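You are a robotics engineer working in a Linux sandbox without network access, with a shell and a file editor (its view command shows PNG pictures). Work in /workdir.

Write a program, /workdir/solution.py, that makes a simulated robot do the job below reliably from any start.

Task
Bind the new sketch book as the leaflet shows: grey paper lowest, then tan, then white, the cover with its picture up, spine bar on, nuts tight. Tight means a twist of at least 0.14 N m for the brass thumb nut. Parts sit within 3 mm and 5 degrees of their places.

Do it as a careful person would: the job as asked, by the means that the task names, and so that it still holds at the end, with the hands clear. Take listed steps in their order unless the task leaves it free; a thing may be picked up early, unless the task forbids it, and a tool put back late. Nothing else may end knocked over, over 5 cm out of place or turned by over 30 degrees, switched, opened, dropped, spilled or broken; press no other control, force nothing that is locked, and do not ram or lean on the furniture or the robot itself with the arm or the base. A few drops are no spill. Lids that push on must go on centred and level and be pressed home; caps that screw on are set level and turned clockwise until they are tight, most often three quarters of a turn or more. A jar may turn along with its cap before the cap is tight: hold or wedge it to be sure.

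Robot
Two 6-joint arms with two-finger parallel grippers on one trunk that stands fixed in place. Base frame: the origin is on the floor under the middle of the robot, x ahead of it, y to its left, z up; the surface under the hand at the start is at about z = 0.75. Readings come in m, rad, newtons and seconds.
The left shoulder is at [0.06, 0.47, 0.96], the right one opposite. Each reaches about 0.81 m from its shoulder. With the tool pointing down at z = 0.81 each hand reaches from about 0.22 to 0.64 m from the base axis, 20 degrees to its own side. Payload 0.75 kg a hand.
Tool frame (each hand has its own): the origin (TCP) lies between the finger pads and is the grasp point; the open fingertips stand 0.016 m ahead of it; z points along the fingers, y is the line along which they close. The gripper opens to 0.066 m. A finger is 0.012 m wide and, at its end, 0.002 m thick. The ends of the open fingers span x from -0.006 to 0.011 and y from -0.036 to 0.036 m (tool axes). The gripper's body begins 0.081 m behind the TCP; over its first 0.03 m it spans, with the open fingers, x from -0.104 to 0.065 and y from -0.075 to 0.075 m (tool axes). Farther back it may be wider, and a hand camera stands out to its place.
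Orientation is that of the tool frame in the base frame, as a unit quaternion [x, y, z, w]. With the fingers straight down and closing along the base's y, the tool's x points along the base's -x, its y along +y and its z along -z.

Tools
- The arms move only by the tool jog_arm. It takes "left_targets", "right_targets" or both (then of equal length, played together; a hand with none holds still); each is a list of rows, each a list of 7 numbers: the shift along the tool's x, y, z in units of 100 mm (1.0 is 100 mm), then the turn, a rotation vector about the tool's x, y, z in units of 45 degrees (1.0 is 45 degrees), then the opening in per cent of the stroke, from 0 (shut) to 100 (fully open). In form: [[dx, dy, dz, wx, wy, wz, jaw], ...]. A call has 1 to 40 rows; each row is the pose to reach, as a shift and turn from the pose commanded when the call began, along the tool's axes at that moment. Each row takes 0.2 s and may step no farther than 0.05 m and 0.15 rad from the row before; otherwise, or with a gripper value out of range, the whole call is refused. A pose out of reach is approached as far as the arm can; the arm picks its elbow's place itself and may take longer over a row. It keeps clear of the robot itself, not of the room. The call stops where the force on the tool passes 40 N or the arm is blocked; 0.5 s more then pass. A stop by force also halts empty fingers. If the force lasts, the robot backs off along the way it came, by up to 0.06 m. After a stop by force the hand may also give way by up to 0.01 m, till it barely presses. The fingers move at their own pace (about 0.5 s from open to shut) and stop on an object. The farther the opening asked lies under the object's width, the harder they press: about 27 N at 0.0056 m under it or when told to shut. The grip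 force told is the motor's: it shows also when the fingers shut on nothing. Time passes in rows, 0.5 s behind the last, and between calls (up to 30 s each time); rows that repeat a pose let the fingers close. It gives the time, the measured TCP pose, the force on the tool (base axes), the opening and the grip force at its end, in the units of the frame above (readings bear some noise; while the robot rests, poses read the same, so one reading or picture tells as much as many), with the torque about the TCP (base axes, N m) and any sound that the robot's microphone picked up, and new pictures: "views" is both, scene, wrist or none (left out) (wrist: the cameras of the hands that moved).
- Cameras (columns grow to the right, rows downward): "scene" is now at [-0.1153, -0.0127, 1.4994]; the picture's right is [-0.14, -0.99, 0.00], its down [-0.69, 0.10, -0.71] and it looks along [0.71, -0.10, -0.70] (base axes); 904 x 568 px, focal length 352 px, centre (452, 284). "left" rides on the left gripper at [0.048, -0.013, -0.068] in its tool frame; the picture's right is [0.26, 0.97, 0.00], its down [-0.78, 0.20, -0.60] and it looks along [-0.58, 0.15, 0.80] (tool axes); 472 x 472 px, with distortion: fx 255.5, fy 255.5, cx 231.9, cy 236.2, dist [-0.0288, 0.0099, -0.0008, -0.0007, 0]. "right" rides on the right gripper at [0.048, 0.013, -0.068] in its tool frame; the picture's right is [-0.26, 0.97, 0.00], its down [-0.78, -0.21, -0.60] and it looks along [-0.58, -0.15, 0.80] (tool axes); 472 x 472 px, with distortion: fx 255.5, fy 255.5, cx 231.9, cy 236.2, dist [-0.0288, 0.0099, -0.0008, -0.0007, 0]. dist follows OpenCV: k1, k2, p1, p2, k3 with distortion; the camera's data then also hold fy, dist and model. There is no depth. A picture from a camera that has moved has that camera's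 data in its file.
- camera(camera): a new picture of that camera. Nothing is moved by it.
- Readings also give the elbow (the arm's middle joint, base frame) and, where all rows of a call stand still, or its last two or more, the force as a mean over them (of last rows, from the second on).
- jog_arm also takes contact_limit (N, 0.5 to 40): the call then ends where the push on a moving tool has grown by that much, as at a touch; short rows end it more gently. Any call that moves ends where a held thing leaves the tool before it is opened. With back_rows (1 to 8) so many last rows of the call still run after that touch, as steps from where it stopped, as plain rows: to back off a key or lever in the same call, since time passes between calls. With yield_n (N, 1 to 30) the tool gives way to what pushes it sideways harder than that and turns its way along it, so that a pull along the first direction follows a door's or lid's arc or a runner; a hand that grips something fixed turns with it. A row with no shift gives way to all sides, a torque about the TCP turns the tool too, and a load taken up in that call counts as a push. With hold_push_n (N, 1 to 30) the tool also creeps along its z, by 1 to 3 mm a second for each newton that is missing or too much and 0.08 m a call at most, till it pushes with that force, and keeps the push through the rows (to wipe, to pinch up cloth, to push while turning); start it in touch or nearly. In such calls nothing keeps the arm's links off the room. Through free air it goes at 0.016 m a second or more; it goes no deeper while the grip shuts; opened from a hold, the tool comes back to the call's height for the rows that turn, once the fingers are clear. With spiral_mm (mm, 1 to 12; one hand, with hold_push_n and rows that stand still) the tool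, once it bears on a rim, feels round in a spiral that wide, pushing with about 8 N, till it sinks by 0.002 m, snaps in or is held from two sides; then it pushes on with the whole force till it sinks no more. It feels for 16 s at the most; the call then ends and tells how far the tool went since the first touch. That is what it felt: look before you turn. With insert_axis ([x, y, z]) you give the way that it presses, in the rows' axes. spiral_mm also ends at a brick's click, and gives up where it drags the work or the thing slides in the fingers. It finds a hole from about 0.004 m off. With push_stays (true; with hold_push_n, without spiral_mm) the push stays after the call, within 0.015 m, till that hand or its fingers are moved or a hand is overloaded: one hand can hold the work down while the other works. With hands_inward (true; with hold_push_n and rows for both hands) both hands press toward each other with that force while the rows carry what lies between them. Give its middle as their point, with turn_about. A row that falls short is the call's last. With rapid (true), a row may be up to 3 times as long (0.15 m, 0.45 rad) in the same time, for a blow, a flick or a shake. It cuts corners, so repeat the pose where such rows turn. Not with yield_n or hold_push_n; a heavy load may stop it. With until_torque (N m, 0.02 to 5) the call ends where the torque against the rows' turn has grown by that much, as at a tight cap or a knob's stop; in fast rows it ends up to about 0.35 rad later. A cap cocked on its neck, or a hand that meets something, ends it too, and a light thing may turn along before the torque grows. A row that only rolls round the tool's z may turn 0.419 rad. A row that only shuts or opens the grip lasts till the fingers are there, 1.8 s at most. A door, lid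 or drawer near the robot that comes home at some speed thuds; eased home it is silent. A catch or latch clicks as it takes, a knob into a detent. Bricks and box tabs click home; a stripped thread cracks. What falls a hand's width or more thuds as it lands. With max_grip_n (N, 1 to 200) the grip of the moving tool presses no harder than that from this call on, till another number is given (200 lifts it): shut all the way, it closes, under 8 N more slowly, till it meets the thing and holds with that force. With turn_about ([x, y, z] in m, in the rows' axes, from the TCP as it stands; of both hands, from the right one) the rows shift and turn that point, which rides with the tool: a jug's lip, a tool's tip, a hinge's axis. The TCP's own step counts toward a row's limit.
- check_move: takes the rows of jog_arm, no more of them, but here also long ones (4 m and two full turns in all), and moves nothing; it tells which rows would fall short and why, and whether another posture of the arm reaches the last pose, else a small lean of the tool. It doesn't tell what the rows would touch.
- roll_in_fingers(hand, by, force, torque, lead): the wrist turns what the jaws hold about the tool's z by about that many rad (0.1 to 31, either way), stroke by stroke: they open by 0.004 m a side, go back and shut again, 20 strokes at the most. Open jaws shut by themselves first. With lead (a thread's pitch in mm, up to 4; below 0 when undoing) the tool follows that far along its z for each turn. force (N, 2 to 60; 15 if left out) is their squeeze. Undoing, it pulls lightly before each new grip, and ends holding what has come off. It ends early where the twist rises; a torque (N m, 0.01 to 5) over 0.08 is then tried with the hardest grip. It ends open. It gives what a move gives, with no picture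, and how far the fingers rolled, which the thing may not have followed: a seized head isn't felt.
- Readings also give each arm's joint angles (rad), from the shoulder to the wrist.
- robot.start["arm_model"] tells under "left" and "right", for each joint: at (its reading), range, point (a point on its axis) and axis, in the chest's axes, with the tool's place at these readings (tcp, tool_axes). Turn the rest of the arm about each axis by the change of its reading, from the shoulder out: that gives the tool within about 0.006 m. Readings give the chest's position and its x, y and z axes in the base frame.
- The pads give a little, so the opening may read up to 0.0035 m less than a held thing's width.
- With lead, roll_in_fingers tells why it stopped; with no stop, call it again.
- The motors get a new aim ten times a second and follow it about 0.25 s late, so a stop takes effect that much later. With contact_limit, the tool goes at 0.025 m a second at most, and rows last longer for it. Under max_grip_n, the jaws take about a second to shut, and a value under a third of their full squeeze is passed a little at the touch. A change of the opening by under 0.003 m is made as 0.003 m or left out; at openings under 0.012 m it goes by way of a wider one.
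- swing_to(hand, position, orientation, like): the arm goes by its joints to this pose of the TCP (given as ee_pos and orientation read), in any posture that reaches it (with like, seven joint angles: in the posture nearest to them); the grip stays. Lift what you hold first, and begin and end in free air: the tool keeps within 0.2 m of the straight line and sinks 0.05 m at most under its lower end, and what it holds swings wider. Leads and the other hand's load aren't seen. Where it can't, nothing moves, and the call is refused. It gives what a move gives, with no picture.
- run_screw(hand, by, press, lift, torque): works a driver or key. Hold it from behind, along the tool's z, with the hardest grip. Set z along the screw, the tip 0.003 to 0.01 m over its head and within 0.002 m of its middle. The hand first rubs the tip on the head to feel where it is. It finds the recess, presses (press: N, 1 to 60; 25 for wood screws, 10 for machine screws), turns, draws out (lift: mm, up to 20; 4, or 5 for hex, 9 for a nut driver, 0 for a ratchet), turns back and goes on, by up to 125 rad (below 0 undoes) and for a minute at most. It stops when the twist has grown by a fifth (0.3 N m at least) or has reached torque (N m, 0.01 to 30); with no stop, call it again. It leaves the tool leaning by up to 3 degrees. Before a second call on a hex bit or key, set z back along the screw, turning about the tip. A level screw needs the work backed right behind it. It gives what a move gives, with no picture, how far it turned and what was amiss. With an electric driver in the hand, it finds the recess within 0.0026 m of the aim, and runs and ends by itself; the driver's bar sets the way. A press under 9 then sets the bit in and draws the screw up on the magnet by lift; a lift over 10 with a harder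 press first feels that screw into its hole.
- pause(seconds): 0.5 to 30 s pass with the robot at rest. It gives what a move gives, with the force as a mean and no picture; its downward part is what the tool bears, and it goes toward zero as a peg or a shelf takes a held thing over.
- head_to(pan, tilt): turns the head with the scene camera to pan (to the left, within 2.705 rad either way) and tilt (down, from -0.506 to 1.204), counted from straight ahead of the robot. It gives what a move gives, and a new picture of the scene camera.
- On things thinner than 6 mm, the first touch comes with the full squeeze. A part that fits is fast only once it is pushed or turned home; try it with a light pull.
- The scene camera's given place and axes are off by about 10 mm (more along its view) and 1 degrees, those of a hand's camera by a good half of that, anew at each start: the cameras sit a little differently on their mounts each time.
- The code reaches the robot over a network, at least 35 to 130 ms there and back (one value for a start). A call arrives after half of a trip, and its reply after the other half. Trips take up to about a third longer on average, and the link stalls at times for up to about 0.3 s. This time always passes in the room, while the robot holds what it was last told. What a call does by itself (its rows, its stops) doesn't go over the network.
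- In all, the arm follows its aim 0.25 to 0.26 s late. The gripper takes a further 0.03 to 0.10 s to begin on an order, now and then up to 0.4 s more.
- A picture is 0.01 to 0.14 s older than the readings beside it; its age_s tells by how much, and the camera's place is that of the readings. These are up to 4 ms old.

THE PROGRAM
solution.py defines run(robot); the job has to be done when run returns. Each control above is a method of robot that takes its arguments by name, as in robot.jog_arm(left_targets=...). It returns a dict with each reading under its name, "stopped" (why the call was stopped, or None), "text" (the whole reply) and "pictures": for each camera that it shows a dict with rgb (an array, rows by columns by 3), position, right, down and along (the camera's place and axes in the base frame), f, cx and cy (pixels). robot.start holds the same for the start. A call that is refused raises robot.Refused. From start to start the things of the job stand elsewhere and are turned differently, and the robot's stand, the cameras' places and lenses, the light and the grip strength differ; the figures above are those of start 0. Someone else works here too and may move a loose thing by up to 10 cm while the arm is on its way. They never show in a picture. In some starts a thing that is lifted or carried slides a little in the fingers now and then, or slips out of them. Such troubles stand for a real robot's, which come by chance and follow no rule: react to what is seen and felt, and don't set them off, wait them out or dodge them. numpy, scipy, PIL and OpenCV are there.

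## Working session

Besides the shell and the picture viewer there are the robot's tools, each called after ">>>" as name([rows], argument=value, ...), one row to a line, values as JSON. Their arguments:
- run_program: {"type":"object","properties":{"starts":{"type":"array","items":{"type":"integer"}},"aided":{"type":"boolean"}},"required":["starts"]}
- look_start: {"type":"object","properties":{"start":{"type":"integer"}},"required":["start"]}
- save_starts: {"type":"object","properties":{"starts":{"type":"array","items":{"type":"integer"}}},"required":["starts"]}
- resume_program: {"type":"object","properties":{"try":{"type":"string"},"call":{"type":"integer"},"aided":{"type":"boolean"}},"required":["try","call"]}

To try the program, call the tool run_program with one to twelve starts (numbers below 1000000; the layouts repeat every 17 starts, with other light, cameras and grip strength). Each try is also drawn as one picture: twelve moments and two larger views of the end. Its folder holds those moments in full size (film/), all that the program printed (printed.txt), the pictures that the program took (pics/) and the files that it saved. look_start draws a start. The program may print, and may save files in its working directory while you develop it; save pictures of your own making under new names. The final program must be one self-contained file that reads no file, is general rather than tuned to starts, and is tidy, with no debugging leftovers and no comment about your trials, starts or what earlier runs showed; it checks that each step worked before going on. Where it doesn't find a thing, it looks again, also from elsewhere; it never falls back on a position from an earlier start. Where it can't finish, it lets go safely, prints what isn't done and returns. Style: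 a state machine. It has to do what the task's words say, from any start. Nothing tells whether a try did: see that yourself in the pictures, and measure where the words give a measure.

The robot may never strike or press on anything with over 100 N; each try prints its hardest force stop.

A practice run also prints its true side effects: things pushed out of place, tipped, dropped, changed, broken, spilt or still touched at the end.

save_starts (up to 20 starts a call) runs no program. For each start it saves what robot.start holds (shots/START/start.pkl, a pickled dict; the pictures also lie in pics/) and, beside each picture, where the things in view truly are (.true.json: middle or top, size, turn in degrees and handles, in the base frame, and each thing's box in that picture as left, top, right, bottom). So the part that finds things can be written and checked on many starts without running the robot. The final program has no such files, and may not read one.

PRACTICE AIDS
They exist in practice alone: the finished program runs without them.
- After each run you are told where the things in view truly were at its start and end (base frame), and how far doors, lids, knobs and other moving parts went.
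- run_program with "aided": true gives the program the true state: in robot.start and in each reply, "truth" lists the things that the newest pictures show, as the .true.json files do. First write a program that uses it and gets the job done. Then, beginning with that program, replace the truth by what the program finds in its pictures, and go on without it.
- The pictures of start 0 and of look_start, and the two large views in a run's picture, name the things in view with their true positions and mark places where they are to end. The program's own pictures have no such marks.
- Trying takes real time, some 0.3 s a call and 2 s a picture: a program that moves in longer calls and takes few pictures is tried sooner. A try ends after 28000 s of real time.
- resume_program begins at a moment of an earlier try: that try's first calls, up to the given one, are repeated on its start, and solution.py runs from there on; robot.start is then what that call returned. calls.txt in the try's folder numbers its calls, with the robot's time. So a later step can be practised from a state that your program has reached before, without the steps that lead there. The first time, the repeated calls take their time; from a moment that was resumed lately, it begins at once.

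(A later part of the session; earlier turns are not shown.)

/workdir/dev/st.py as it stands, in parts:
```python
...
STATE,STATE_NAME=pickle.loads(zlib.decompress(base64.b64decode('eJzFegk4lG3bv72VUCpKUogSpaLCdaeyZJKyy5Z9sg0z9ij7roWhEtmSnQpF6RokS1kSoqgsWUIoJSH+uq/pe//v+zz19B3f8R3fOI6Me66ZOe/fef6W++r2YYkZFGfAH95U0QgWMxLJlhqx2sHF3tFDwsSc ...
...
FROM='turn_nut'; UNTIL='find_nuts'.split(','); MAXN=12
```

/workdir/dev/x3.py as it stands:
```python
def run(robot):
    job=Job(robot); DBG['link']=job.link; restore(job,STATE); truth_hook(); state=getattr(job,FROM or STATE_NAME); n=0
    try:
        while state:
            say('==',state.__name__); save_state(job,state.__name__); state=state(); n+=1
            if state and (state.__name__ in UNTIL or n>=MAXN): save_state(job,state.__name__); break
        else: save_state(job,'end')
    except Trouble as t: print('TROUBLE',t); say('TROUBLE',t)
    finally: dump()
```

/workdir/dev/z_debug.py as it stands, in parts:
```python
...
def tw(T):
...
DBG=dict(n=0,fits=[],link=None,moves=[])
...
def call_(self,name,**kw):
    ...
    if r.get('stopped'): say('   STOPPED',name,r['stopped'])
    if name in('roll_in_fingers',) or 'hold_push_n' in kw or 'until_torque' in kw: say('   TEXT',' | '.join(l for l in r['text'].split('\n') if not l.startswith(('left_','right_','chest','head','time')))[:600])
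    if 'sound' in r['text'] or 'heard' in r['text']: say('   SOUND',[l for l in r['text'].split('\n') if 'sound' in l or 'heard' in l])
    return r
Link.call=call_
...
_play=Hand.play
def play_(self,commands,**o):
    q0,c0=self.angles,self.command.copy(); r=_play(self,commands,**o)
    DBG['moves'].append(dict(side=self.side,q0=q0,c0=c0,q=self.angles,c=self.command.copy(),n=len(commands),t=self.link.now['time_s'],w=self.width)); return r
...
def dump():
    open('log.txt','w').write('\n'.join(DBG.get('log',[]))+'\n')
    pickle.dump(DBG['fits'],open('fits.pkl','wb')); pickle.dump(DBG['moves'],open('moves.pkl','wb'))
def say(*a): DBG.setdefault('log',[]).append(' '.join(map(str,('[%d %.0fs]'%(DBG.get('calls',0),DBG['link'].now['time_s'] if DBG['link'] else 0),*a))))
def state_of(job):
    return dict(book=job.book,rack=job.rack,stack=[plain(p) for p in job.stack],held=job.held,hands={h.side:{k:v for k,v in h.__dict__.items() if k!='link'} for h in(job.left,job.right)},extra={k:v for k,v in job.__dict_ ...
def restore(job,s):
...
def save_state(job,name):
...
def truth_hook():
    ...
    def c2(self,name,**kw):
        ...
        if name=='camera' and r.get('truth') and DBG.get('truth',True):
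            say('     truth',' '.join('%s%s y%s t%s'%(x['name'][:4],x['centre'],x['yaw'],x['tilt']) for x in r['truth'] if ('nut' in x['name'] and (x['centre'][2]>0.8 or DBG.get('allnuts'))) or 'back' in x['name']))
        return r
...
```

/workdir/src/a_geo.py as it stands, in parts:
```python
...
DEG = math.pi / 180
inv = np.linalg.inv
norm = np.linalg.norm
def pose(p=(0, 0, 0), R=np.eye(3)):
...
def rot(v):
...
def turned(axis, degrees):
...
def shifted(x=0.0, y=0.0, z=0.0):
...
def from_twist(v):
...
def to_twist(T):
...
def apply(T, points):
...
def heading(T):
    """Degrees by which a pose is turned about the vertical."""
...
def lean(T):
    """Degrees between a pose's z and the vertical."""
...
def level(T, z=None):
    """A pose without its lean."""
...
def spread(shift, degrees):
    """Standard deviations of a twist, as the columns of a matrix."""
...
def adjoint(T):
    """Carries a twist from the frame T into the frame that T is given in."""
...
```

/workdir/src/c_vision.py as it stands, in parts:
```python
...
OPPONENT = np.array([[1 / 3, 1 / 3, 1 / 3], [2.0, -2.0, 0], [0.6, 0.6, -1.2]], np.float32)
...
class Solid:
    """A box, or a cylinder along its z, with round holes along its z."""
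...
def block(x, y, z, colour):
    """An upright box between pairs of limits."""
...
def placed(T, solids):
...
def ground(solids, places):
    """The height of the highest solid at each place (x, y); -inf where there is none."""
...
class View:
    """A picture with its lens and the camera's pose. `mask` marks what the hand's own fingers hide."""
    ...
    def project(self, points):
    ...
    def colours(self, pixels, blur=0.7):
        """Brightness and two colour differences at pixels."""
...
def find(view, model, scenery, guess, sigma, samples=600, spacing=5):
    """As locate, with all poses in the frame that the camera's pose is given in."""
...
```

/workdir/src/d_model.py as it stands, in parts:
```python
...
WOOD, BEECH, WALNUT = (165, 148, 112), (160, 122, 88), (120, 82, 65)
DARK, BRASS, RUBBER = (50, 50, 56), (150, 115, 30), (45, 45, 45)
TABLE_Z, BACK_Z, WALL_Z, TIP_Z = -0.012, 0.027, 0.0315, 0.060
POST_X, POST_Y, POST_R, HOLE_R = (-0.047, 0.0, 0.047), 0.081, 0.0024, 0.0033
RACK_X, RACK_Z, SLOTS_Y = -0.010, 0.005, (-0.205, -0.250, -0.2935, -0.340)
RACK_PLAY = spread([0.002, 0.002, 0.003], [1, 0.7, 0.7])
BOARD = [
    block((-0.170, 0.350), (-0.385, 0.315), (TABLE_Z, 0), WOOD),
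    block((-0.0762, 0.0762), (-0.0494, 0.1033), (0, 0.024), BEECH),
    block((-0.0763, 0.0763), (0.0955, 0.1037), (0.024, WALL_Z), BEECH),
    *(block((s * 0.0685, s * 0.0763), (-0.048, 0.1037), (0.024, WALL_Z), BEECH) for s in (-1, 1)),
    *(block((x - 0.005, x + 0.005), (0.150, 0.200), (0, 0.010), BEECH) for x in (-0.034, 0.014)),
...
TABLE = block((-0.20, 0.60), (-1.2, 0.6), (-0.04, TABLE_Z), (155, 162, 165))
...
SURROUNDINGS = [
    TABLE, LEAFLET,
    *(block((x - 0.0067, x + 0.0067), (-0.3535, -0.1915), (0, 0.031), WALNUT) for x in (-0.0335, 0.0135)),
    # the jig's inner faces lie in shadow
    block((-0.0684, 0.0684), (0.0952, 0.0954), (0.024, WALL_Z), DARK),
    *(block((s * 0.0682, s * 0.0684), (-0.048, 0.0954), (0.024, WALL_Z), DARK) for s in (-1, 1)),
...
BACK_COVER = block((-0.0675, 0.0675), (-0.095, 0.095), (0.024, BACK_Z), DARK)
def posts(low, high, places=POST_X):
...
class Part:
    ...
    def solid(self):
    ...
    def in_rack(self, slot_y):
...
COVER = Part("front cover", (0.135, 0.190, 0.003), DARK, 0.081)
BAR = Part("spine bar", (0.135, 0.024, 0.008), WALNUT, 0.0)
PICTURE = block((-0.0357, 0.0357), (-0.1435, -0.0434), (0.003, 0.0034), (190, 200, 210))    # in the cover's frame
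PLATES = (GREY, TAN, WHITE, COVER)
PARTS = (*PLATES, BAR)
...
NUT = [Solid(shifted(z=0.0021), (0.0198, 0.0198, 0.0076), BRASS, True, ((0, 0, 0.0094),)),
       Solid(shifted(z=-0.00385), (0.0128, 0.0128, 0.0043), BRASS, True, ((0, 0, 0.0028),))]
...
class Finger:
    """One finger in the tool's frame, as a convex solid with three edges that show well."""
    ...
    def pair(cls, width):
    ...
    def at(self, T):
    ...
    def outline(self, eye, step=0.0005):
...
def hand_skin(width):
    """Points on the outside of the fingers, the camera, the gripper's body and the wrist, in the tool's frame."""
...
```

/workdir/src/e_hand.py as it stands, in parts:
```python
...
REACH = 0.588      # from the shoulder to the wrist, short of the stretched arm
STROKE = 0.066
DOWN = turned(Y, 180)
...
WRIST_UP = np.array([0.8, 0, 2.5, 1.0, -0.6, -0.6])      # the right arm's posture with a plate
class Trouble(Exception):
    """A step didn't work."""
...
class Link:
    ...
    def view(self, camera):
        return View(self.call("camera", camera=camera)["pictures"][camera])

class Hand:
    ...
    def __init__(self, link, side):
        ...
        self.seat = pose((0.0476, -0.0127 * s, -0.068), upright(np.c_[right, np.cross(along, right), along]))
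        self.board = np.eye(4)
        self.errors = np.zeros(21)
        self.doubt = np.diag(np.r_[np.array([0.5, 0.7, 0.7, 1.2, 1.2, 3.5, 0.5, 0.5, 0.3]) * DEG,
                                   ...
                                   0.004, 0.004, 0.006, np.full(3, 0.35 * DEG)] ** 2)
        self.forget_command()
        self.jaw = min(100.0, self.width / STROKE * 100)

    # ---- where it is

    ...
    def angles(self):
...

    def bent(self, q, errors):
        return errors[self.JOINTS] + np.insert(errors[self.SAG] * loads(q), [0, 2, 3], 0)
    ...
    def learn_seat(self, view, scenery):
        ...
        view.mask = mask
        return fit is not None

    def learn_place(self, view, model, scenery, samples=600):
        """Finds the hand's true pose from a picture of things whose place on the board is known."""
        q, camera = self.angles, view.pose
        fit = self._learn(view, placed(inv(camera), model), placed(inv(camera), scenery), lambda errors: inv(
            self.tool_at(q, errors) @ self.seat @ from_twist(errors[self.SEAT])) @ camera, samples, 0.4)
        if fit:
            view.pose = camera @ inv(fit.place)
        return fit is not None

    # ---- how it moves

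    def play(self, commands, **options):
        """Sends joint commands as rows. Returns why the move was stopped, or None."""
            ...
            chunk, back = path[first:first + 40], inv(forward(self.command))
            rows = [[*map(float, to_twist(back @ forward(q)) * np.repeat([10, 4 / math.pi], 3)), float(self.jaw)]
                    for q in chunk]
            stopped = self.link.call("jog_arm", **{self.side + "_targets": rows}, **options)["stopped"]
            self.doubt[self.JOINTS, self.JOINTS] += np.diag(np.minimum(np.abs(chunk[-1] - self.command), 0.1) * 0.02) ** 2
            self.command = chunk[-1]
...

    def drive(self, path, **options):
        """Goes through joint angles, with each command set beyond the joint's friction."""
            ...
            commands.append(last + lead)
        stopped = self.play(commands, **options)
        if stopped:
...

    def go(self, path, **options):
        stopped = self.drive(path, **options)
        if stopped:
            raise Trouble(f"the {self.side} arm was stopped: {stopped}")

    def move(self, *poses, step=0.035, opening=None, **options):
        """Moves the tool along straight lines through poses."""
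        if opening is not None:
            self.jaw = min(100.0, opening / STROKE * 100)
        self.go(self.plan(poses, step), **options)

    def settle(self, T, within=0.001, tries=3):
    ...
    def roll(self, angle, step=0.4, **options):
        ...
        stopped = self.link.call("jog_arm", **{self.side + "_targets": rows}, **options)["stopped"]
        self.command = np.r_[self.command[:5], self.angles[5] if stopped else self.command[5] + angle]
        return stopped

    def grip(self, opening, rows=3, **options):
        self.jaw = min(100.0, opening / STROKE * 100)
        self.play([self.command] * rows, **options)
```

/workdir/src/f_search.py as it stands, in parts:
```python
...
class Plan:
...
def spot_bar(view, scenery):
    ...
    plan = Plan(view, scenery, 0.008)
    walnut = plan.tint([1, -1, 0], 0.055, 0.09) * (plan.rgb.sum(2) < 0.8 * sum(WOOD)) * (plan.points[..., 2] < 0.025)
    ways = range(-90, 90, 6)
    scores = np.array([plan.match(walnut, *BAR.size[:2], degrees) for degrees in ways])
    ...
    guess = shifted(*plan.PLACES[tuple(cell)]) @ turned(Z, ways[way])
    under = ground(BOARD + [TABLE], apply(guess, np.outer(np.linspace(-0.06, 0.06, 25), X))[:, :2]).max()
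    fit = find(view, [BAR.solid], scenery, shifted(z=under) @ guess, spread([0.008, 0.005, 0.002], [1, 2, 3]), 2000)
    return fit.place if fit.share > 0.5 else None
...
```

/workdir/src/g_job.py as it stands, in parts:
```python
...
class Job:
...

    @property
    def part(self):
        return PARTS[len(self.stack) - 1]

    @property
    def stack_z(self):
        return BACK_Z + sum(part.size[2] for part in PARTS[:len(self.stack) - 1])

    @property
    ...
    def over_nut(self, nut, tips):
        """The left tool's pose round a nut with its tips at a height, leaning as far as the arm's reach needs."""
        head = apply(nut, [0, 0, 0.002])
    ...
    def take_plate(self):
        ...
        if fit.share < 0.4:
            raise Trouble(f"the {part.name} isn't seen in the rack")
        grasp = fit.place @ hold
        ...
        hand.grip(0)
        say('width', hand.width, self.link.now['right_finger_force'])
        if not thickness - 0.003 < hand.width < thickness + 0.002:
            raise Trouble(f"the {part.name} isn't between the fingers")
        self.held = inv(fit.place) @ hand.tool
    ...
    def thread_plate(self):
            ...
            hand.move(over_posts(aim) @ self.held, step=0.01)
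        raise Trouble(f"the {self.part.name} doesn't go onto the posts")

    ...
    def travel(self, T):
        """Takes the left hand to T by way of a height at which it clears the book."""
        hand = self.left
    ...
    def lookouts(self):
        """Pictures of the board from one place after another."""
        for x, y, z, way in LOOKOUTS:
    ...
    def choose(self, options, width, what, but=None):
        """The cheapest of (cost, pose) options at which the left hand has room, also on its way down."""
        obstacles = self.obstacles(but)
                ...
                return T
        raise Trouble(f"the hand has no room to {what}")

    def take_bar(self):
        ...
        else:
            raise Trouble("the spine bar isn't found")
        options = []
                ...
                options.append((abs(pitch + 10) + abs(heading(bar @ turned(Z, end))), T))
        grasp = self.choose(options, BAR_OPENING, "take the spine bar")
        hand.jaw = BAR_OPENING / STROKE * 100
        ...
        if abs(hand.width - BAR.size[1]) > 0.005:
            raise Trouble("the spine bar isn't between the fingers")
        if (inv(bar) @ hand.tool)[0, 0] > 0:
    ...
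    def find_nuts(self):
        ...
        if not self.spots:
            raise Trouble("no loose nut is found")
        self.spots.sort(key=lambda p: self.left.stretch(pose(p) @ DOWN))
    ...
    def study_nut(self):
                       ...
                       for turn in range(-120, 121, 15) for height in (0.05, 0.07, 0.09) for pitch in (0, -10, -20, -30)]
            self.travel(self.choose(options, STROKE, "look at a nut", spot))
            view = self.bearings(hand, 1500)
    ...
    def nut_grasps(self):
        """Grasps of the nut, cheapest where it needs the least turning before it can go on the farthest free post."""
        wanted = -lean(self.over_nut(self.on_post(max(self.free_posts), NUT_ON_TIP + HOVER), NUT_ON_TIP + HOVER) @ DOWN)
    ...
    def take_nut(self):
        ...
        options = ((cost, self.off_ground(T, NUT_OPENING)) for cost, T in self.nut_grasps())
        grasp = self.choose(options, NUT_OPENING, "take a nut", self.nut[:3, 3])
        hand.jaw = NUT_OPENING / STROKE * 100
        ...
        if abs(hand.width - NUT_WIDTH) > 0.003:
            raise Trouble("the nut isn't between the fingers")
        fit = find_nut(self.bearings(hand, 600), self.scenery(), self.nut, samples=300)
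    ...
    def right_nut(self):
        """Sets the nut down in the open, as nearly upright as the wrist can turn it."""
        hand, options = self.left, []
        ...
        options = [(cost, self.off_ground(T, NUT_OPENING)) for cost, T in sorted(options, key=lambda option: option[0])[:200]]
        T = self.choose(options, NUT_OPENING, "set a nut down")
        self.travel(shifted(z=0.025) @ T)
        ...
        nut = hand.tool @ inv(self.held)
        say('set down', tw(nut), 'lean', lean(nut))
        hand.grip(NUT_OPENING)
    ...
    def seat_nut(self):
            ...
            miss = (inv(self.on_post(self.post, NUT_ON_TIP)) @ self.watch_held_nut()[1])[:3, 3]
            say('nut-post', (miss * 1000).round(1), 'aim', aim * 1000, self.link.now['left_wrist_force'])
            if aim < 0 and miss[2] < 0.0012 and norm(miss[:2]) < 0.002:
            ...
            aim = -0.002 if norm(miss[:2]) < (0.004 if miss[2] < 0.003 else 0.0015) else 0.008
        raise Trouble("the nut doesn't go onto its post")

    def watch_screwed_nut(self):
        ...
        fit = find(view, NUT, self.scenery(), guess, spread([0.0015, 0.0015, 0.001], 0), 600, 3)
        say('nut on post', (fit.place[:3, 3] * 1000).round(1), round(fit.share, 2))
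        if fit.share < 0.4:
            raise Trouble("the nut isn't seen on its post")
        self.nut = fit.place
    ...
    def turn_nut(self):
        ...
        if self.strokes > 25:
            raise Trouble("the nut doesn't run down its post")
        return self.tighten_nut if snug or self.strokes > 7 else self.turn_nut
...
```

```bash
cd /workdir && cp -r src src_old1 && python - <<'E'
import re
p='src/e_hand.py'; s=open(p).read()
s=s.replace("""        self.command = np.r_[self.command[:5], self.angles[5] if stopped else self.command[5] + angle]
        return stopped
""","""        self.command = self.command + [0, 0, 0, 0, 0, angle]
        if stopped:
            self.forget_command()
        return stopped
""")
s=s.replace("""        self.forget_command()
        self.jaw = min(100.0, self.width / STROKE * 100)
""","""        self.forget_command()
        self.opening = self.width       # what the fingers are told with every move
""")
s=s.replace("""    def bent(self, q, errors):""","""    @property
    def jaw(self):
        return float(np.clip(self.opening / STROKE * 100, 0, 100))

    def holds(self, width, within=0.003):
        return self.link.now[self.side + "_finger_force"] > 3 and abs(self.width + 0.0007 - width) < min(within, width * 0.6)

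    def bent(self, q, errors):""")
s=s.replace("float(self.jaw)]","self.jaw]")
s=s.replace("""    def move(self, *poses, step=0.035, opening=None, **options):
        \"\"\"Moves the tool along straight lines through poses.\"\"\"
        if opening is not None:
            self.jaw = min(100.0, opening / STROKE * 100)
        self.go(self.plan(poses, step), **options)
""","""    def move(self, *poses, step=0.035):
        \"\"\"Moves the tool along straight lines through poses.\"\"\"
        self.go(self.plan(poses, step))
""")
s=s.replace("""    def go(self, path, **options):
        stopped = self.drive(path, **options)
""","""    def go(self, path):
        stopped = self.drive(path)
""")
s=s.replace("def drive(self, path, **options):","def drive(self, path):").replace("stopped = self.play(commands, **options)","stopped = self.play(commands)")
s=s.replace("def play(self, commands, **options):","def play(self, commands):").replace("""**{self.side + "_targets": rows}, **options)["stopped"]
            self.doubt""","""**{self.side + "_targets": rows})["stopped"]
            self.doubt""")
s=s.replace("""    def grip(self, opening, rows=3, **options):
        self.jaw = min(100.0, opening / STROKE * 100)
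        self.play([self.command] * rows, **options)
""","""    def grip(self, opening, rows=3):
        self.opening = opening
        self.play([self.command] * rows)
""")
s=s.replace("""        q, camera = self.angles, view.pose
        fit = self._learn(view, placed(inv(camera), model), placed(inv(camera), scenery), lambda errors: inv(
            self.tool_at(q, errors) @ self.seat @ from_twist(errors[self.SEAT])) @ camera, samples, 0.4)
        if fit:
            view.pose = camera @ inv(fit.place)
        return fit is not None
""","""        q, camera, doubt = self.angles, view.pose, self.doubt.copy()

        def predict(errors):
            return inv(self.tool_at(q, errors) @ self.seat @ from_twist(errors[self.SEAT])) @ camera

        for samples, least in ((samples, 0.4), (4000, 0.55)):
            fit = self._learn(view, placed(inv(camera), model), placed(inv(camera), scenery), predict, samples, least)
            if fit:
                view.pose = camera @ inv(fit.place)
                return True
            self.doubt_board(0.01)
        self.doubt = doubt
        return False

    def doubt_board(self, shift):
        \"\"\"Allows for the loose board having been pushed.\"\"\"
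        self.doubt[self.BOARD, self.BOARD] += np.diag([shift, shift, 0, 0, 0, 2 * shift]) ** 2
""")
s=s.replace("return fit is not None\n\n    def learn_place","return fit is not None\n\n    def learn_place")
open(p,'w').write(s)

p='src/f_search.py'; s=open(p).read()
s=s.replace("""    walnut = plan.tint([1, -1, 0], 0.055, 0.09) * (plan.rgb.sum(2) < 0.8 * sum(WOOD)) * (plan.points[..., 2] < 0.025)
""","""    on_jig = np.abs(plan.points[..., 2] - 0.0375) < 0.0125
    walnut = plan.tint([1, -1, 0], 0.055, 0.09) * (plan.rgb.sum(2) < 0.8 * sum(WOOD)) * ~on_jig
""")
s=s.replace("""    under = ground(BOARD + [TABLE], apply(guess, np.outer(np.linspace(-0.06, 0.06, 25), X))[:, :2]).max()
""","""    under = ground(scenery, apply(guess, np.outer(np.linspace(-0.06, 0.06, 25), X))[:, :2]).max()
""")
open(p,'w').write(s)
E
cat > src/g_bench.py <<'E'
# ------------------------------------------------------------------ the work

SEATED_Z, ON_TIP_Z = 0.059, 0.0643     # of a nut's middle, when it is right down and when it is just set on


class Bench:
    """What is known of the work: where things are, and how far the book has got."""

    def __init__(self):
        self.book = np.eye(4)      # the back cover's pose
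        self.rack = {}             # plates that stand in the rack: name -> pose
        self.stack = [BACK_COVER]  # the book's parts so far, lowest first, in the book's frame
        self.spots = []            # where loose nuts were last seen
        self.heights = {}          # posts that bear a nut: x -> the nut's height
        self.tight = set()         # posts whose nut is tight
        self.post = None           # the post that is being worked on

    @property
    def part(self):
        """The flat part that comes next; None when all are on."""
        return (*PARTS, None)[len(self.stack) - 1]

    @property
    def stack_z(self):
        return BACK_Z + sum(part.size[2] for part in PARTS[:len(self.stack) - 1])

    @property
    def free_posts(self):
        return [x for x in POST_X if x not in self.heights]

    def on_post(self, x, height):
        return self.book @ shifted(x, POST_Y, height)

    # ---- solids in the book's frame

    def tips(self):
        return posts(max(self.stack_z, TIP_Z - 0.012), TIP_Z - 0.0005, self.free_posts)

    def picture(self):
        """The cover's picture, once the cover lies on the book."""
        return [PICTURE.at(cover.place @ inv(COVER.solid.place)) for cover in self.stack[len(PLATES):len(PLATES) + 1]]

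    def nuts(self):
        """The nuts on the posts that aren't being worked on."""
        return [solid.at(shifted(x, POST_Y, z)) for x, z in self.heights.items() if x != self.post for solid in NUT]

    def surface(self):
        """What shows of the book from above and can't swivel on the posts unseen."""
        return self.stack[-1:] + self.tips() + (self.picture() if self.part else self.nuts())

    # ---- solids in the board's frame

    def rack_solids(self, but=None):
        return [part.solid.at(self.rack[part.name]) for part in PLATES if part.name in self.rack and part is not but]

    def movable(self, but=None):
        book = self.stack + self.picture() + posts(BACK_Z, TIP_Z - 0.001) + self.nuts()
        return placed(self.book, book) + self.rack_solids(but)

    def scenery(self, but=None):
        return BOARD + SURROUNDINGS + self.movable(but)

    def obstacles(self, but=None):
        """The scenery with the loose nuts, but for the one at a place."""
        others = [p for p in self.spots if but is None or norm(p[:2] - but[:2]) > 0.015]
        return self.scenery() + [Solid(pose(p), (0.022, 0.022, 0.022), BRASS, True) for p in others]

    def off_ground(self, T, width, gap=0.002):
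        """The tool's pose T, raised as far as the fingertips need to stay off what is under them."""
        tips = apply(T, np.vstack([finger.corners[:2] for w in (width, 0.02) for finger in Finger.pair(w)]))
        return shifted(z=max(0, (ground(self.scenery(), tips[:, :2]) + gap - tips[:, 2]).max())) @ T

    # ---- measuring; `extra` are further solids in the picture

    def bearings(self, hand, samples=600, extra=(), landmarks=()):
        """A picture from a hand, which also corrects the hand's idea of where it is."""
        view = hand.look()
        view.placed = hand.learn_place(view, BOARD + placed(self.book, self.surface()) + list(landmarks),
                                       SURROUNDINGS + self.movable() + list(extra), samples)
        say('   not placed') if not view.placed else None
        return view

    def find_book(self, view, extra=(), play=1.0):
        """Measures the book's pose by its top and its posts. But for some play, the jig lets it slide along y only."""
        others = BOARD + SURROUNDINGS + self.rack_solids() + placed(self.book, self.stack[:-1]) + list(extra)
        fits = []
        for doubt, samples in ((0.002, 600), (0.015, 3000)):
            sigma = adjoint(shifted(0, POST_Y)) @ spread([0.001 * play, doubt, 0], [0, 0, 0.5 * play])
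            fits.append(find(view, self.surface(), others, self.book, sigma, samples))
            if fits[-1].share > 0.6:
                break
        fit = max(fits, key=lambda fit: fit.merit)
        if fit.share > 0.3:
            self.book = fit.place
        say('book', tw(self.book), round(fit.share, 2))

    def find_posts(self, view, extra=()):
        """Refines the book's pose by the tips of its posts."""
        others = BOARD + SURROUNDINGS + placed(self.book, self.stack) + list(extra)
        sigma = adjoint(shifted(0, POST_Y)) @ spread([0.0007, 0.001, 0], [0, 0, 0.4])
        fit = find(view, self.tips(), others, self.book, sigma, 300, 3)
        if fit.share > 0.4:
            self.book = fit.place
        say('posts', tw(self.book), round(fit.share, 2))


E
git mv 2>/dev/null; mv src/g_job.py src_old1/g_job.py
cat > src/h_job.py <<'E'
# ------------------------------------------------------------------ the job

TABLE_HEIGHT = 0.75
TRAVEL_Z = 0.11
HEAD_POSES = ((0.0, 0.9), (-0.15, 0.8), (0.15, 1.0))
WATCH = shifted(0.005, 0.085, 0.14) @ turned(Z, -90) @ turned(Y, -15) @ DOWN       # the left hand over the posts
SIDE_VIEW = shifted(0, 0.15, 0.085) @ turned(Z, -90) @ turned(Y, -20) @ DOWN
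LOOKOUTS = ((-0.13, 0.20, 0.22, 0), (0, 0.22, 0.22, 0), (-0.02, 0.11, 0.15, -40), (-0.08, 0.36, 0.22, 0),
            (-0.12, 0.06, 0.22, -60), (0.08, 0.32, 0.20, -20), (0.06, 0.10, 0.17, -70), (-0.05, 0.30, 0.25, 90))
CLEARINGS = ((-0.09, 0.24), (-0.08, 0.17), (-0.02, 0.255), (0.06, 0.24))
THREAD_TILT = 9
NUT_OPENING, STROKE_OPENING, BAR_OPENING = 0.034, 0.030, 0.042
NUT_WIDTH, THREAD_PITCH, GRIP_Z, HOVER = 0.0198, 0.0009, 0.058, 0.022
SWEEP = 2.7                       # of the wrist to either side in a stroke, in rad
SNUG_TWIST, TIGHT_TWIST = 0.07, 0.19
MOST_STATES, MOST_TROUBLES = 400, 20


class Job(Bench):
    """The state machine. Each state is a method that returns the next one, or raises Trouble."""

    def __init__(self, robot):
        super().__init__()
        self.link = Link(robot)
        self.left, self.right = Hand(self.link, "left"), Hand(self.link, "right")
        self.surveyed = False
        self.held = None           # the tool's pose in the frame of what it holds
        self.bar = None            # the loose bar's pose
        self.nut = None            # the pose of the nut that is being worked with
        self.strokes = 0           # made on that nut
        self.troubles = 0

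    @property
    def carrier(self):
        """The hand whose turn it is."""
        return self.right if self.part in PLATES else self.left

    def run(self):
        state = self.find_board
        for count in itertools.count():
            say('==', state.__name__); save_state(self, state.__name__)
            try:
                state = state()
            except Trouble as trouble:
                print(f"{state.__name__}: {trouble}")
                say('TROUBLE', trouble)
                self.troubles += 1
                state = self.recover
            if state is None or debug_stop(state):
                return
            if count > MOST_STATES or self.troubles > MOST_TROUBLES:
                state = self.give_up

    # ---- the left hand's ways

    def travel(self, T):
        """Takes the left hand to T by way of a height at which it clears the book."""
        hand = self.left
        if hand.tool[2, 3] < TRAVEL_Z - 0.01:
            hand.move(shifted(z=TRAVEL_Z - hand.tool[2, 3]) @ hand.tool, step=0.025)
        hand.swing(shifted(z=max(0, TRAVEL_Z - T[2, 3])) @ T)
        if T[2, 3] < TRAVEL_Z:
            hand.move(T, step=0.025)

    def lookouts(self):
        """Pictures of the board from one place after another."""
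        for x, y, z, way in LOOKOUTS:
            self.left.opening = STROKE
            self.travel(self.left.within_reach(shifted(x, y, z) @ turned(Z, way) @ DOWN))
            yield self.bearings(self.left, 2000)

    def choose(self, options, width, what, but=None):
        """The cheapest of (cost, pose) options at which the left hand has room, also on its way down."""
        obstacles = self.obstacles(but)
        for _, T in sorted(options, key=lambda option: option[0]):
            if all(self.left.fits(U, obstacles, width) for U in (T, T @ shifted(z=-0.035), shifted(z=0.035) @ T)):
                return T
        raise Trouble(f"the hand has no room to {what}")

    # ---- states: getting to know the place

    def find_board(self):
        for hand, side in ((self.left, 1), (self.right, -1)):
            hand.start_afresh()
            hand.opening = STROKE
            up = shifted(z=max(0, 1.06 - hand.tool[2, 3])) @ hand.tool
            hand.move(up, shifted(0.32, 0.58 * side, 1.06) @ DOWN)
        pan, tilt = HEAD_POSES[self.troubles % len(HEAD_POSES)]
        view = View(self.link.call("head_to", pan=pan, tilt=tilt)["pictures"]["scene"])
        guess = shifted(0.475, 0, TABLE_HEIGHT - TABLE_Z)
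        fit = find(view, BOARD + [BACK_COVER], placed(guess, SURROUNDINGS), guess, spread([0.05, 0.07, 0.01], [1, 1, 4]), 8000, 3)
        if fit.share < 0.45:
            raise Trouble("the board with the jig isn't found")
        eye = view.pose[:3, 3]
        middle = eye + rot(np.cross(fit.place[:3, 2], Z)) @ (fit.place[:3, 3] - eye)
        for hand in (self.left, self.right):
            hand.board = level(pose(middle, fit.place[:3, :3]), TABLE_HEIGHT - TABLE_Z)
            if not hand.learn_seat(hand.look(), [block((-2, 2), (-2, 2), (-0.1, TABLE_Z), TABLE.colour)]):
                raise Trouble(f"the {hand.side} camera doesn't see its fingers")
        return self.survey

    def survey(self):
        """Lets each hand learn its errors from several pictures of the board."""
        self.rack = {part.name: part.in_rack(y) for part, y in zip(PLATES, SLOTS_Y)}
        rounds = {self.right: (shifted(-0.14, -0.14, 0.28) @ turned(Y, -15),
                               shifted(-0.12, -0.12, 0.28) @ turned(Z, 50) @ turned(Y, -10)),
                  self.left: (shifted(-0.13, 0.20, 0.22), shifted(0, 0.22, 0.22), shifted(-0.02, 0.11, 0.15) @ turned(Z, -40))}
        for hand, poses in rounds.items():
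            seen = 0
            for T in poses:
                hand.move(hand.within_reach(T @ DOWN))
                seen += self.bearings(hand, 4000).placed
            if seen < 2:
                raise Trouble(f"the {hand.side} camera doesn't find the board")
        return self.study_rack

    def study_rack(self):
        hand = self.right
        for x, y, z in ((-0.14, -0.27, 0.28), (-0.17, -0.29, 0.25), (-0.17, -0.24, 0.25)):
            hand.move(hand.within_reach(shifted(x, y, z) @ DOWN))
            rack = read_rack(self.bearings(hand, 4000), BOARD + SURROUNDINGS)
            if rack:
                self.rack, self.surveyed = rack, True
                self.travel(WATCH)
                self.left.settle(WATCH, 0.003)
                self.bearings(self.left)
                return self.take_plate
        raise Trouble("the papers and the cover aren't told apart in the rack")

    # ---- states: the papers and the cover

    def take_plate(self):
        """Takes the plate by its faces at its near upper corner and lifts it out of the rack."""
        hand, part = self.right, self.part
        width, length, thickness = part.size
        way = rot(Z * -65 * DEG) @ Y
        hold = pose((0.020 - width / 2, 0.032 - part.hole_y - length / 2, thickness / 2), np.c_[np.cross(Z, way), Z, way])
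        before = self.rack[part.name] @ hold @ shifted(z=-0.06)
        above = hand.solve(shifted(z=0.10) @ before, WRIST_UP)
        if above is None:
            raise Trouble(f"the {part.name} is out of reach")
        hand.opening = 0.030
        hand.go([above])
        hand.move(before)
        hand.settle(before, 0.003)
        view = self.bearings(hand, 2000, landmarks=self.rack_solids())
        fit = find(view, [part.solid], self.scenery(but=part), self.rack[part.name], RACK_PLAY)
        say('in rack', tw(inv(self.rack[part.name]) @ fit.place), round(fit.share, 2))
        if fit.share < 0.4:
            raise Trouble(f"the {part.name} isn't seen in the rack")
        grasp = fit.place @ hold
        hand.move(grasp, step=0.015)
        hand.settle(grasp, 0.002)
        hand.grip(0)
        say('width', hand.width, self.link.now['right_finger_force'])
        if not hand.holds(thickness):
            raise Trouble(f"the {part.name} isn't between the fingers")
        self.held = inv(fit.place) @ hand.tool
        hand.move(shifted(z=0.04) @ grasp, step=0.01)
        hand.move(shifted(z=0.215) @ grasp, step=0.025)
        return self.carry_plate

    def watch_part(self, wide=False):
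        """The pose of the held plate or bar as the left hand's camera sees it. It may have slid in the fingers."""
        hand, part = self.carrier, self.part
        if not hand.holds(part.size[1 if part is BAR else 2]):
            raise Trouble(f"the {part.name} has left the fingers")
        guess, fingers = hand.tool @ inv(self.held), placed(hand.tool, Finger.pair(hand.width))
        view = self.bearings(self.left, 600 * (hand is self.left), fingers + [part.solid.at(guess)])
        guess, fingers = hand.tool @ inv(self.held), placed(hand.tool, Finger.pair(hand.width))
        searches = [(spread(0.002, 1), 600), (adjoint(self.held) @ spread([0.012, 0.003, 0.012], [2.5, 8, 2.5]), 12000)]
        for sigma, samples in searches[wide:]:
            fit = find(view, [part.solid], self.scenery(but=part) + fingers, guess, sigma, samples)
            if fit.share > 0.6:
                self.held = inv(fit.place) @ hand.tool
                say('in hand', tw(inv(guess) @ fit.place), (self.held[:3, 3] * 1000).round(1)) if samples > 600 else None
                return fit.place
        raise Trouble(f"the {part.name} isn't seen in the hand")

    def carry_plate(self):
        self.rack.pop(self.part.name, None)
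        self.find_book(self.bearings(self.left))
        self.right.move(shifted(-0.01, -0.12, 0.23) @ turned(X, -70) @ self.held,
                        shifted(0, 0, 0.11) @ turned(X, -40) @ self.held, step=0.025)
        return self.bring_plate

    def bring_plate(self):
        self.watch_part(wide=True)
        self.right.move(self.book @ shifted(0, 0.05, 0.085) @ turned(X, -15) @ self.held, step=0.015)
        return self.thread_part

    def thread_part(self):
        """Steers the three holes onto the posts. Where the part stays on their tips, it tries a little to the side."""
        hand, aside, stalls = self.carrier, np.zeros(3), 0
        tilt, aim = turned(X, 0 if self.part is BAR else -THREAD_TILT), 0.005
        for _ in range(40):
            holes = apply(inv(self.book) @ self.watch_part(), np.outer(POST_X, X)) - [[x, POST_Y, TIP_Z] for x in POST_X]
            high = holes[:, 2].max()
            say('holes', (holes * 1000).round(1).tolist(), 'aim', round(aim * 1000, 1), 'aside', (aside * 1000).round(1), self.link.now[hand.side + '_wrist_force'])
            if high < -0.005:
                return self.release_bar if self.part is BAR else self.release_plate
            if aim < -0.003 and high > -0.002:
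                stalls += 1
                aside = rot(Z * 2.4 * stalls) @ X * 0.0008 * math.sqrt(stalls // 2)
            miss = norm((holes - aside)[:, :2], axis=1).max()
            if miss < 0.0015 or high < -0.002:
                aim = max(high - 0.005, -0.009)
            else:
                aim = 0.004 if miss > 0.003 else min(max(high, 0.001), 0.003)
            hand.move(self.on_post(0, TIP_Z + aim) @ pose(aside) @ tilt @ self.held, step=0.01)
        raise Trouble(f"the {self.part.name} doesn't go onto the posts")

    def release_plate(self):
        hand = self.right
        hand.grip(np.clip(2 * (hand.tool[2, 3] - self.stack_z - 0.02), 0.02, STROKE), rows=4)
        self.held = None
        out = shifted(x=-0.055, z=0.003) @ hand.tool
        hand.move(out, step=0.008)
        hand.move(shifted(-0.01, 0, 0.05) @ out, shifted(-0.01, 0, 0.22) @ out @ turned(Z, -45))
        return self.check_part

    def check_part(self):
        """Looks whether the part lies flat in its place."""
        part = self.part
        for T in (WATCH, SIDE_VIEW, shifted(-0.03, 0, 0.04) @ WATCH):
            if norm(to_twist(inv(self.left.tool) @ T)) > 0.02:
                self.left.opening = STROKE
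                self.travel(T)
            lying = [part.solid.at(self.on_post(0, self.stack_z))]
            view = self.bearings(self.left, 600 * (part is BAR), lying)
            self.find_posts(view, lying)
            seat = self.on_post(0, self.stack_z)
            fit = find(view, [part.solid], self.scenery(), seat, spread([0.001, 0.002, 0.004], [2, 2, 1]))
            miss = inv(seat) @ fit.place
            say('seated', tw(miss), round(fit.share, 2))
            if fit.share > 0.6 and norm(miss[:2, 3]) < 0.003 and abs(miss[2, 3]) < 0.0025 and lean(miss) < 2:
                break
        else:
            raise Trouble(f"the {part.name} doesn't lie in its place")
        fit = find(view, [part.solid], self.scenery(), seat, spread([0.0007, 0.0007, 0], [0, 0, 0.7]), 0)
        if part is COVER and not shows_picture(view, fit.place):
            print("The cover's picture isn't up.")
            return self.give_up
        self.stack.append(part.solid.at(inv(self.book) @ fit.place))
        return self.take_plate if self.part in PLATES else self.find_bar if self.part else self.find_nuts

    # ---- states: the spine bar

    def find_bar(self):
        self.right.go([np.r_[0.2, self.right.angles[1:]]])
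        for view in self.lookouts():
            self.spots, self.bar = spot_nuts(view, self.scenery()), spot_bar(view, self.scenery())
            if self.bar is not None:
                return self.take_bar
        raise Trouble("the spine bar isn't found")

    def take_bar(self):
        hand, options = self.left, []
        for end, pitch in itertools.product((0, 180), range(-35, 30, 5)):
            hold = turned(Y, pitch) @ DOWN @ shifted(-0.004, 0, -0.014)
            if hand.stretch(self.on_post(0, TIP_Z + 0.02) @ hold) < REACH:
                bar = self.bar @ turned(Z, end)
                options.append((abs(pitch + 10) + abs(heading(bar)), self.off_ground(bar @ hold, BAR_OPENING)))
        grasp = self.choose(options, BAR_OPENING, "take the spine bar")
        bar = self.bar @ turned(Z, 180 * ((inv(self.bar) @ grasp)[0, 0] > 0))
        hold = inv(bar) @ grasp
        hand.opening = BAR_OPENING
        self.travel(grasp @ shifted(z=-0.035))
        for back in (0.012, 0):
            view = self.bearings(hand, 1500, [BAR.solid.at(bar)])
            fit = find(view, [BAR.solid], self.scenery(), bar, spread([0.002, 0.002, 0.001], 1))
            say('bar', tw(bar), tw(fit.place), round(fit.share, 2))
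            if fit.share < 0.55:
                return self.find_bar
            bar = fit.place
            hand.move(bar @ hold @ shifted(z=-back), step=0.015)
        hand.settle(bar @ hold, 0.0015)
        hand.grip(0)
        say('width', hand.width)
        if not hand.holds(BAR.size[1]):
            raise Trouble("the spine bar isn't between the fingers")
        self.held = inv(bar) @ hand.tool
        return self.carry_bar

    def carry_bar(self):
        self.travel(self.on_post(0, TIP_Z + 0.015) @ self.held)
        self.watch_part(wide=True)
        return self.thread_part

    def release_bar(self):
        hand = self.left
        hand.move(self.on_post(0, self.stack_z + 0.004) @ self.held, step=0.005)
        hand.grip(BAR_OPENING)
        self.held = None
        hand.move(hand.tool @ shifted(z=-0.05), step=0.02)
        return self.check_part

    # ---- states: fetching a nut

    def find_nuts(self):
        self.spots = []
        for view in self.lookouts():
            self.spots += [p for p in spot_nuts(view, self.scenery()) if all(norm(p - q) > 0.02 for q in self.spots)]
            if len(self.spots) >= len(self.free_posts):
                break
        say('spots', np.round(self.spots, 3).tolist())
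        if not self.spots:
            raise Trouble("no loose nut is found")
        self.spots.sort(key=lambda p: self.left.stretch(pose(p) @ DOWN))
        self.spots.insert(0, self.spots.pop(self.troubles % len(self.spots)))
        return self.study_nut

    def study_nut(self):
        """Looks at the first loose nut from two sides to see how it lies."""
        hand, sights = self.left, []
        hand.opening = STROKE
        for side in (-1, 1):
            spot = self.spots[0]
            way = hand.outwards(spot)
            options = [(abs(turn - 55 * side) + 1000 * height + 0.5 * abs(pitch),
                        pose(spot) @ turned(Z, way + turn) @ turned(Y, pitch) @ DOWN @ shifted(0.035, 0, -height))
                       for turn in range(-120, 121, 15) for height in (0.05, 0.07, 0.09) for pitch in (0, -10, -20, -30)]
            self.travel(self.choose(options, STROKE, "look at a nut", spot))
            view = self.bearings(hand, 1500)
            near = [p for p in spot_nuts(view, self.scenery()) if norm(p[:2] - spot[:2]) < 0.025]
            if not near:
                return self.find_nuts
            self.spots[0] = near[0]
            sights.append((view, near[0]))
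        self.nut = resting_nut(sights, self.scenery())
        if self.nut is None:
            raise Trouble("it isn't plain how a nut lies")
        return self.take_nut

    def over_nut(self, nut, tips):
        """The left tool's pose round a nut with its tips at a height, leaning as far as the arm's reach needs."""
        head = apply(nut, [0, 0, 0.002])
        for pitch in range(30):
            T = (pose(head) @ turned(Z, self.left.outwards(head)) @ turned(Y, -pitch) @ DOWN
                 @ shifted(z=head[2] - tips - 0.016 - 0.0001 * pitch))
            if self.left.stretch(T) < REACH:
                break
        return T

    def nut_grasps(self):
        """Grasps of the nut, cheapest where it needs the least turning before it can go on the farthest free post."""
        wanted = -lean(self.over_nut(self.on_post(max(self.free_posts), ON_TIP_Z + HOVER), ON_TIP_Z + HOVER) @ DOWN)
        tilt, head = lean(self.nut), apply(self.nut, [0, 0, 0.002])
        outwards, top = self.left.outwards(head), math.atan2(self.nut[1, 2], self.nut[0, 2]) / DEG
        ways = [(top, tilt), (top + 180, -tilt)] if 10 < tilt < 170 else [(outwards + turn, tilt) for turn in range(-165, 166, 15)]
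        for (way, tilt), pitch in itertools.product(ways, range(-40, 39, 2)):
            cost = 0.03 * abs((way - outwards + 180) % 360 - 180)
            if abs(tilt) < 10:
                cost += abs(pitch - wanted) + 10 * (pitch > wanted + 0.5)
            else:
                cost += 2 * max(0, abs(pitch - tilt) - 39) + 0.1 * max(abs(pitch), abs(pitch - tilt)) + 3 * (pitch < -20)
            yield cost, pose(head) @ turned(Z, way) @ turned(Y, pitch) @ DOWN @ shifted(-0.003, 0, -0.012)

    def take_nut(self):
        hand = self.left
        options = ((cost, self.off_ground(T, NUT_OPENING)) for cost, T in self.nut_grasps())
        grasp = self.choose(options, NUT_OPENING, "take a nut", self.nut[:3, 3])
        hand.opening = NUT_OPENING
        self.travel(grasp @ shifted(z=-0.03))
        hold = inv(self.nut) @ grasp
        for back in (0.008, 0):
            fit = find_nut(self.bearings(hand, 1000), self.scenery(), self.nut, samples=300)
            say('nut', tw(inv(self.nut) @ fit.place), round(fit.share, 2), 'hand', tw(inv(hold) @ inv(fit.place) @ hand.tool))
            if fit.share < 0.45:
                return self.find_nuts
            self.nut = fit.place
            hand.move(self.nut @ hold @ shifted(z=-back), step=0.012)
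        hand.settle(self.nut @ hold, 0.0013, 5)
        hand.grip(0)
        say('width', hand.width)
        if not hand.holds(NUT_WIDTH):
            raise Trouble("the nut isn't between the fingers")
        fit = find_nut(self.bearings(hand, 600), self.scenery(), self.nut, samples=300)
        self.held = inv(fit.place) @ hand.tool
        say('in hand', tw(inv(hold) @ self.held), (inv(self.held)[:3, 3] * 1000).round(1), round(fit.share, 2), 'pitch', round(lean(hand.tool @ DOWN)))
        del self.spots[0]
        return self.carry_nut if lean(self.nut) < 10 else self.right_nut

    def right_nut(self):
        """Sets the nut down in the open, as nearly upright as the wrist can turn it."""
        hand, options = self.left, []
        for (x, y), turn, pitch in itertools.product(CLEARINGS, range(-150, 151, 30), range(-40, 39, 2)):
            spot = np.array([x, y, 0])
            T = pose(spot) @ turned(Z, hand.outwards(spot) + turn) @ turned(Y, pitch) @ DOWN @ shifted(z=-0.012)
            nut = T @ inv(self.held)
            lowest = min(solid.at(nut).lowest() for solid in NUT)
            crowded = any(norm(p[:2] - spot[:2]) < 0.06 for p in self.spots)
            cost = lean(nut) + 0.03 * abs(turn) + 2 * CLEARINGS.index((x, y)) + 100 * crowded
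            options.append((cost, shifted(z=0.0005 - lowest) @ T))
        options.sort(key=lambda option: option[0])
        T = self.choose([(cost, self.off_ground(T, NUT_OPENING)) for cost, T in options[:200]], NUT_OPENING, "set a nut down")
        self.travel(shifted(z=0.025) @ T)
        self.bearings(hand, 1000, placed(hand.tool @ inv(self.held), NUT))
        if not hand.holds(NUT_WIDTH):
            raise Trouble("the nut has left the fingers")
        hand.move(shifted(z=0.005) @ T, step=0.01)
        hand.settle(T, 0.0015, 5)
        self.spots.insert(0, (hand.tool @ inv(self.held))[:3, 3])
        say('set down', tw(hand.tool @ inv(self.held)), 'lean', lean(hand.tool @ inv(self.held)))
        hand.grip(NUT_OPENING)
        self.held = None
        hand.move(hand.tool @ shifted(z=-0.03), step=0.012)
        return self.study_nut

    def carry_nut(self):
        hand = self.left
        hold = turned(Z, -heading(self.held @ DOWN)) @ self.held
        for x, turn in itertools.product(sorted(self.free_posts, reverse=True), (0, 150)):
            above = self.on_post(x, ON_TIP_Z + HOVER)
            way = turned(Z, hand.outwards(above[:3, 3]) + turn - heading(self.book))
            T = above @ way @ hold
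            if hand.stretch(T) < REACH + 0.004 and hand.solve(T) is not None:
                self.post, self.held = x, way @ hold
                self.travel(T)
                return self.seat_nut
        return self.right_nut

    def watch_held_nut(self):
        """A picture and the held nut's pose in it. It may have slid in the fingers."""
        hand = self.left
        if not hand.holds(NUT_WIDTH):
            raise Trouble("the nut has left the fingers")
        view = self.bearings(hand, 400, placed(hand.tool @ inv(self.held), NUT))
        guess = hand.tool @ inv(self.held)
        fit = find(view, NUT, self.scenery(), guess, spread([0.0015, 0.0015, 0.001], 0), 300, 3)
        say('   slid', tw(inv(guess) @ fit.place), round(fit.share, 2))
        if fit.share < 0.55:
            sigma = adjoint(self.held) @ spread([0.003, 0.0005, 0.003], [2, 12, 0])
            wide = find(view, NUT, self.scenery(), guess, sigma, 3000, 3)
            say('   slid wide', tw(inv(guess) @ wide.place), round(wide.share, 2))
            fit = wide if wide.share > fit.share + 0.15 else fit
        if fit.share < 0.4:
            raise Trouble("the nut isn't seen in the fingers")
        self.held = inv(fit.place) @ hand.tool
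        return view, fit.place

    def seat_nut(self):
        """Steers the nut onto the tip of its post."""
        hand, aim, presses = self.left, 0.008, 0
        view, nut = self.watch_held_nut()
        self.find_posts(view, placed(nut, NUT))
        for _ in range(12):
            hand.move(self.on_post(self.post, ON_TIP_Z + aim) @ self.held, step=0.008)
            miss = (inv(self.on_post(self.post, ON_TIP_Z)) @ self.watch_held_nut()[1])[:3, 3]
            say('nut-post', (miss * 1000).round(1), 'aim', aim * 1000, self.link.now['left_wrist_force'])
            presses += aim < 0
            if aim < 0 and miss[2] < 0.0009 + 0.0003 * presses and norm(miss[:2]) < 0.0017 + 0.0003 * presses:
                self.heights[self.post], self.held, self.strokes = ON_TIP_Z, None, 0
                self.leave_nut()
                return self.turn_nut
            aim = -0.002 if norm(miss[:2]) < (0.004 if miss[2] < 0.003 else 0.0015) else 0.008
        raise Trouble("the nut doesn't go onto its post")

    # ---- states: screwing a nut down

    def leave_nut(self):
        self.left.grip(STROKE_OPENING, 2)
        self.left.move(self.left.tool @ shifted(z=self.left.tool[2, 3] - 0.085), step=0.012)

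    def watch_screwed_nut(self):
        """Measures where the book lies. Returns the pose of the nut on its post."""
        hand, height = self.left, self.heights[self.post]
        view, nut = hand.look(), placed(self.on_post(self.post, height), NUT)
        hand.learn_place(view, BOARD, SURROUNDINGS + self.movable() + nut, 400)
        self.find_book(view, nut, play=0)
        fit = find(view, NUT, self.scenery(), self.on_post(self.post, height), spread([0.0015, 0.0015, 0.0002], 0), 600, 3)
        say('nut on post', (fit.place[:3, 3] * 1000).round(1), round(fit.share, 2))
        if fit.share < 0.4:
            raise Trouble("the nut isn't seen on its post")
        return fit.place

    def grip_nut(self, roll, squeeze, inside):
        """Turns the open hand back to a roll and takes the nut again, so far inside the pads."""
        hand = self.left
        self.strokes += 1
        if self.strokes > 25:
            raise Trouble("the nut doesn't run down its post")
        T = self.over_nut(self.on_post(self.post, self.heights[self.post]), 0.070)
        if lean(inv(T) @ hand.tool) > 2 or norm((T - hand.tool)[:3, 3]) > 0.01:
            hand.swing(T)
        hand.roll(roll - hand.angles[5])
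        T = self.over_nut(self.watch_screwed_nut(), GRIP_Z)
        hand.lower(shifted(y=0.0007) @ T @ turned(Z, heading(inv(T) @ hand.tool)) @ shifted(-inside), 0.0015)
        report(self, 'low')
        hand.grip(NUT_WIDTH - squeeze, 2)
        if hand.holds(NUT_WIDTH, 0.002) and self.book[1, 3] < -0.004:
            hand.move(shifted(y=-self.book[1, 3]) @ hand.tool, step=0.005)
            self.book[1, 3] = 0
        hand.bear_down()
        report(self, 'shut')

    def twist_nut(self, angle, step, twist):
        """Turns the held nut clockwise and lets go. Returns whether it took the twist."""
        hand, start, firm = self.left, self.left.angles[5], False
        if hand.holds(NUT_WIDTH, 0.002):
            stopped = hand.roll(angle, step, until_torque=twist + 0.002 * lean(hand.tool @ DOWN))
            firm = hand.holds(NUT_WIDTH, 0.002) and "torque" in (stopped or "")
            sunk = (hand.angles[5] - start) / (2 * math.pi) * THREAD_PITCH
            self.heights[self.post] = max(SEATED_Z, self.heights[self.post] - sunk)
        report(self, 'turned %.2f firm %d height %.1f' % (hand.angles[5] - start, firm, self.heights[self.post] * 1000))
        self.leave_nut()
        return firm

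    def turn_nut(self):
        self.grip_nut(-SWEEP, 0.003, 0.001)
        snug = self.twist_nut(2 * SWEEP, 0.3, SNUG_TWIST)
        return self.tighten_nut if snug or self.heights[self.post] <= SEATED_Z else self.turn_nut

    def tighten_nut(self):
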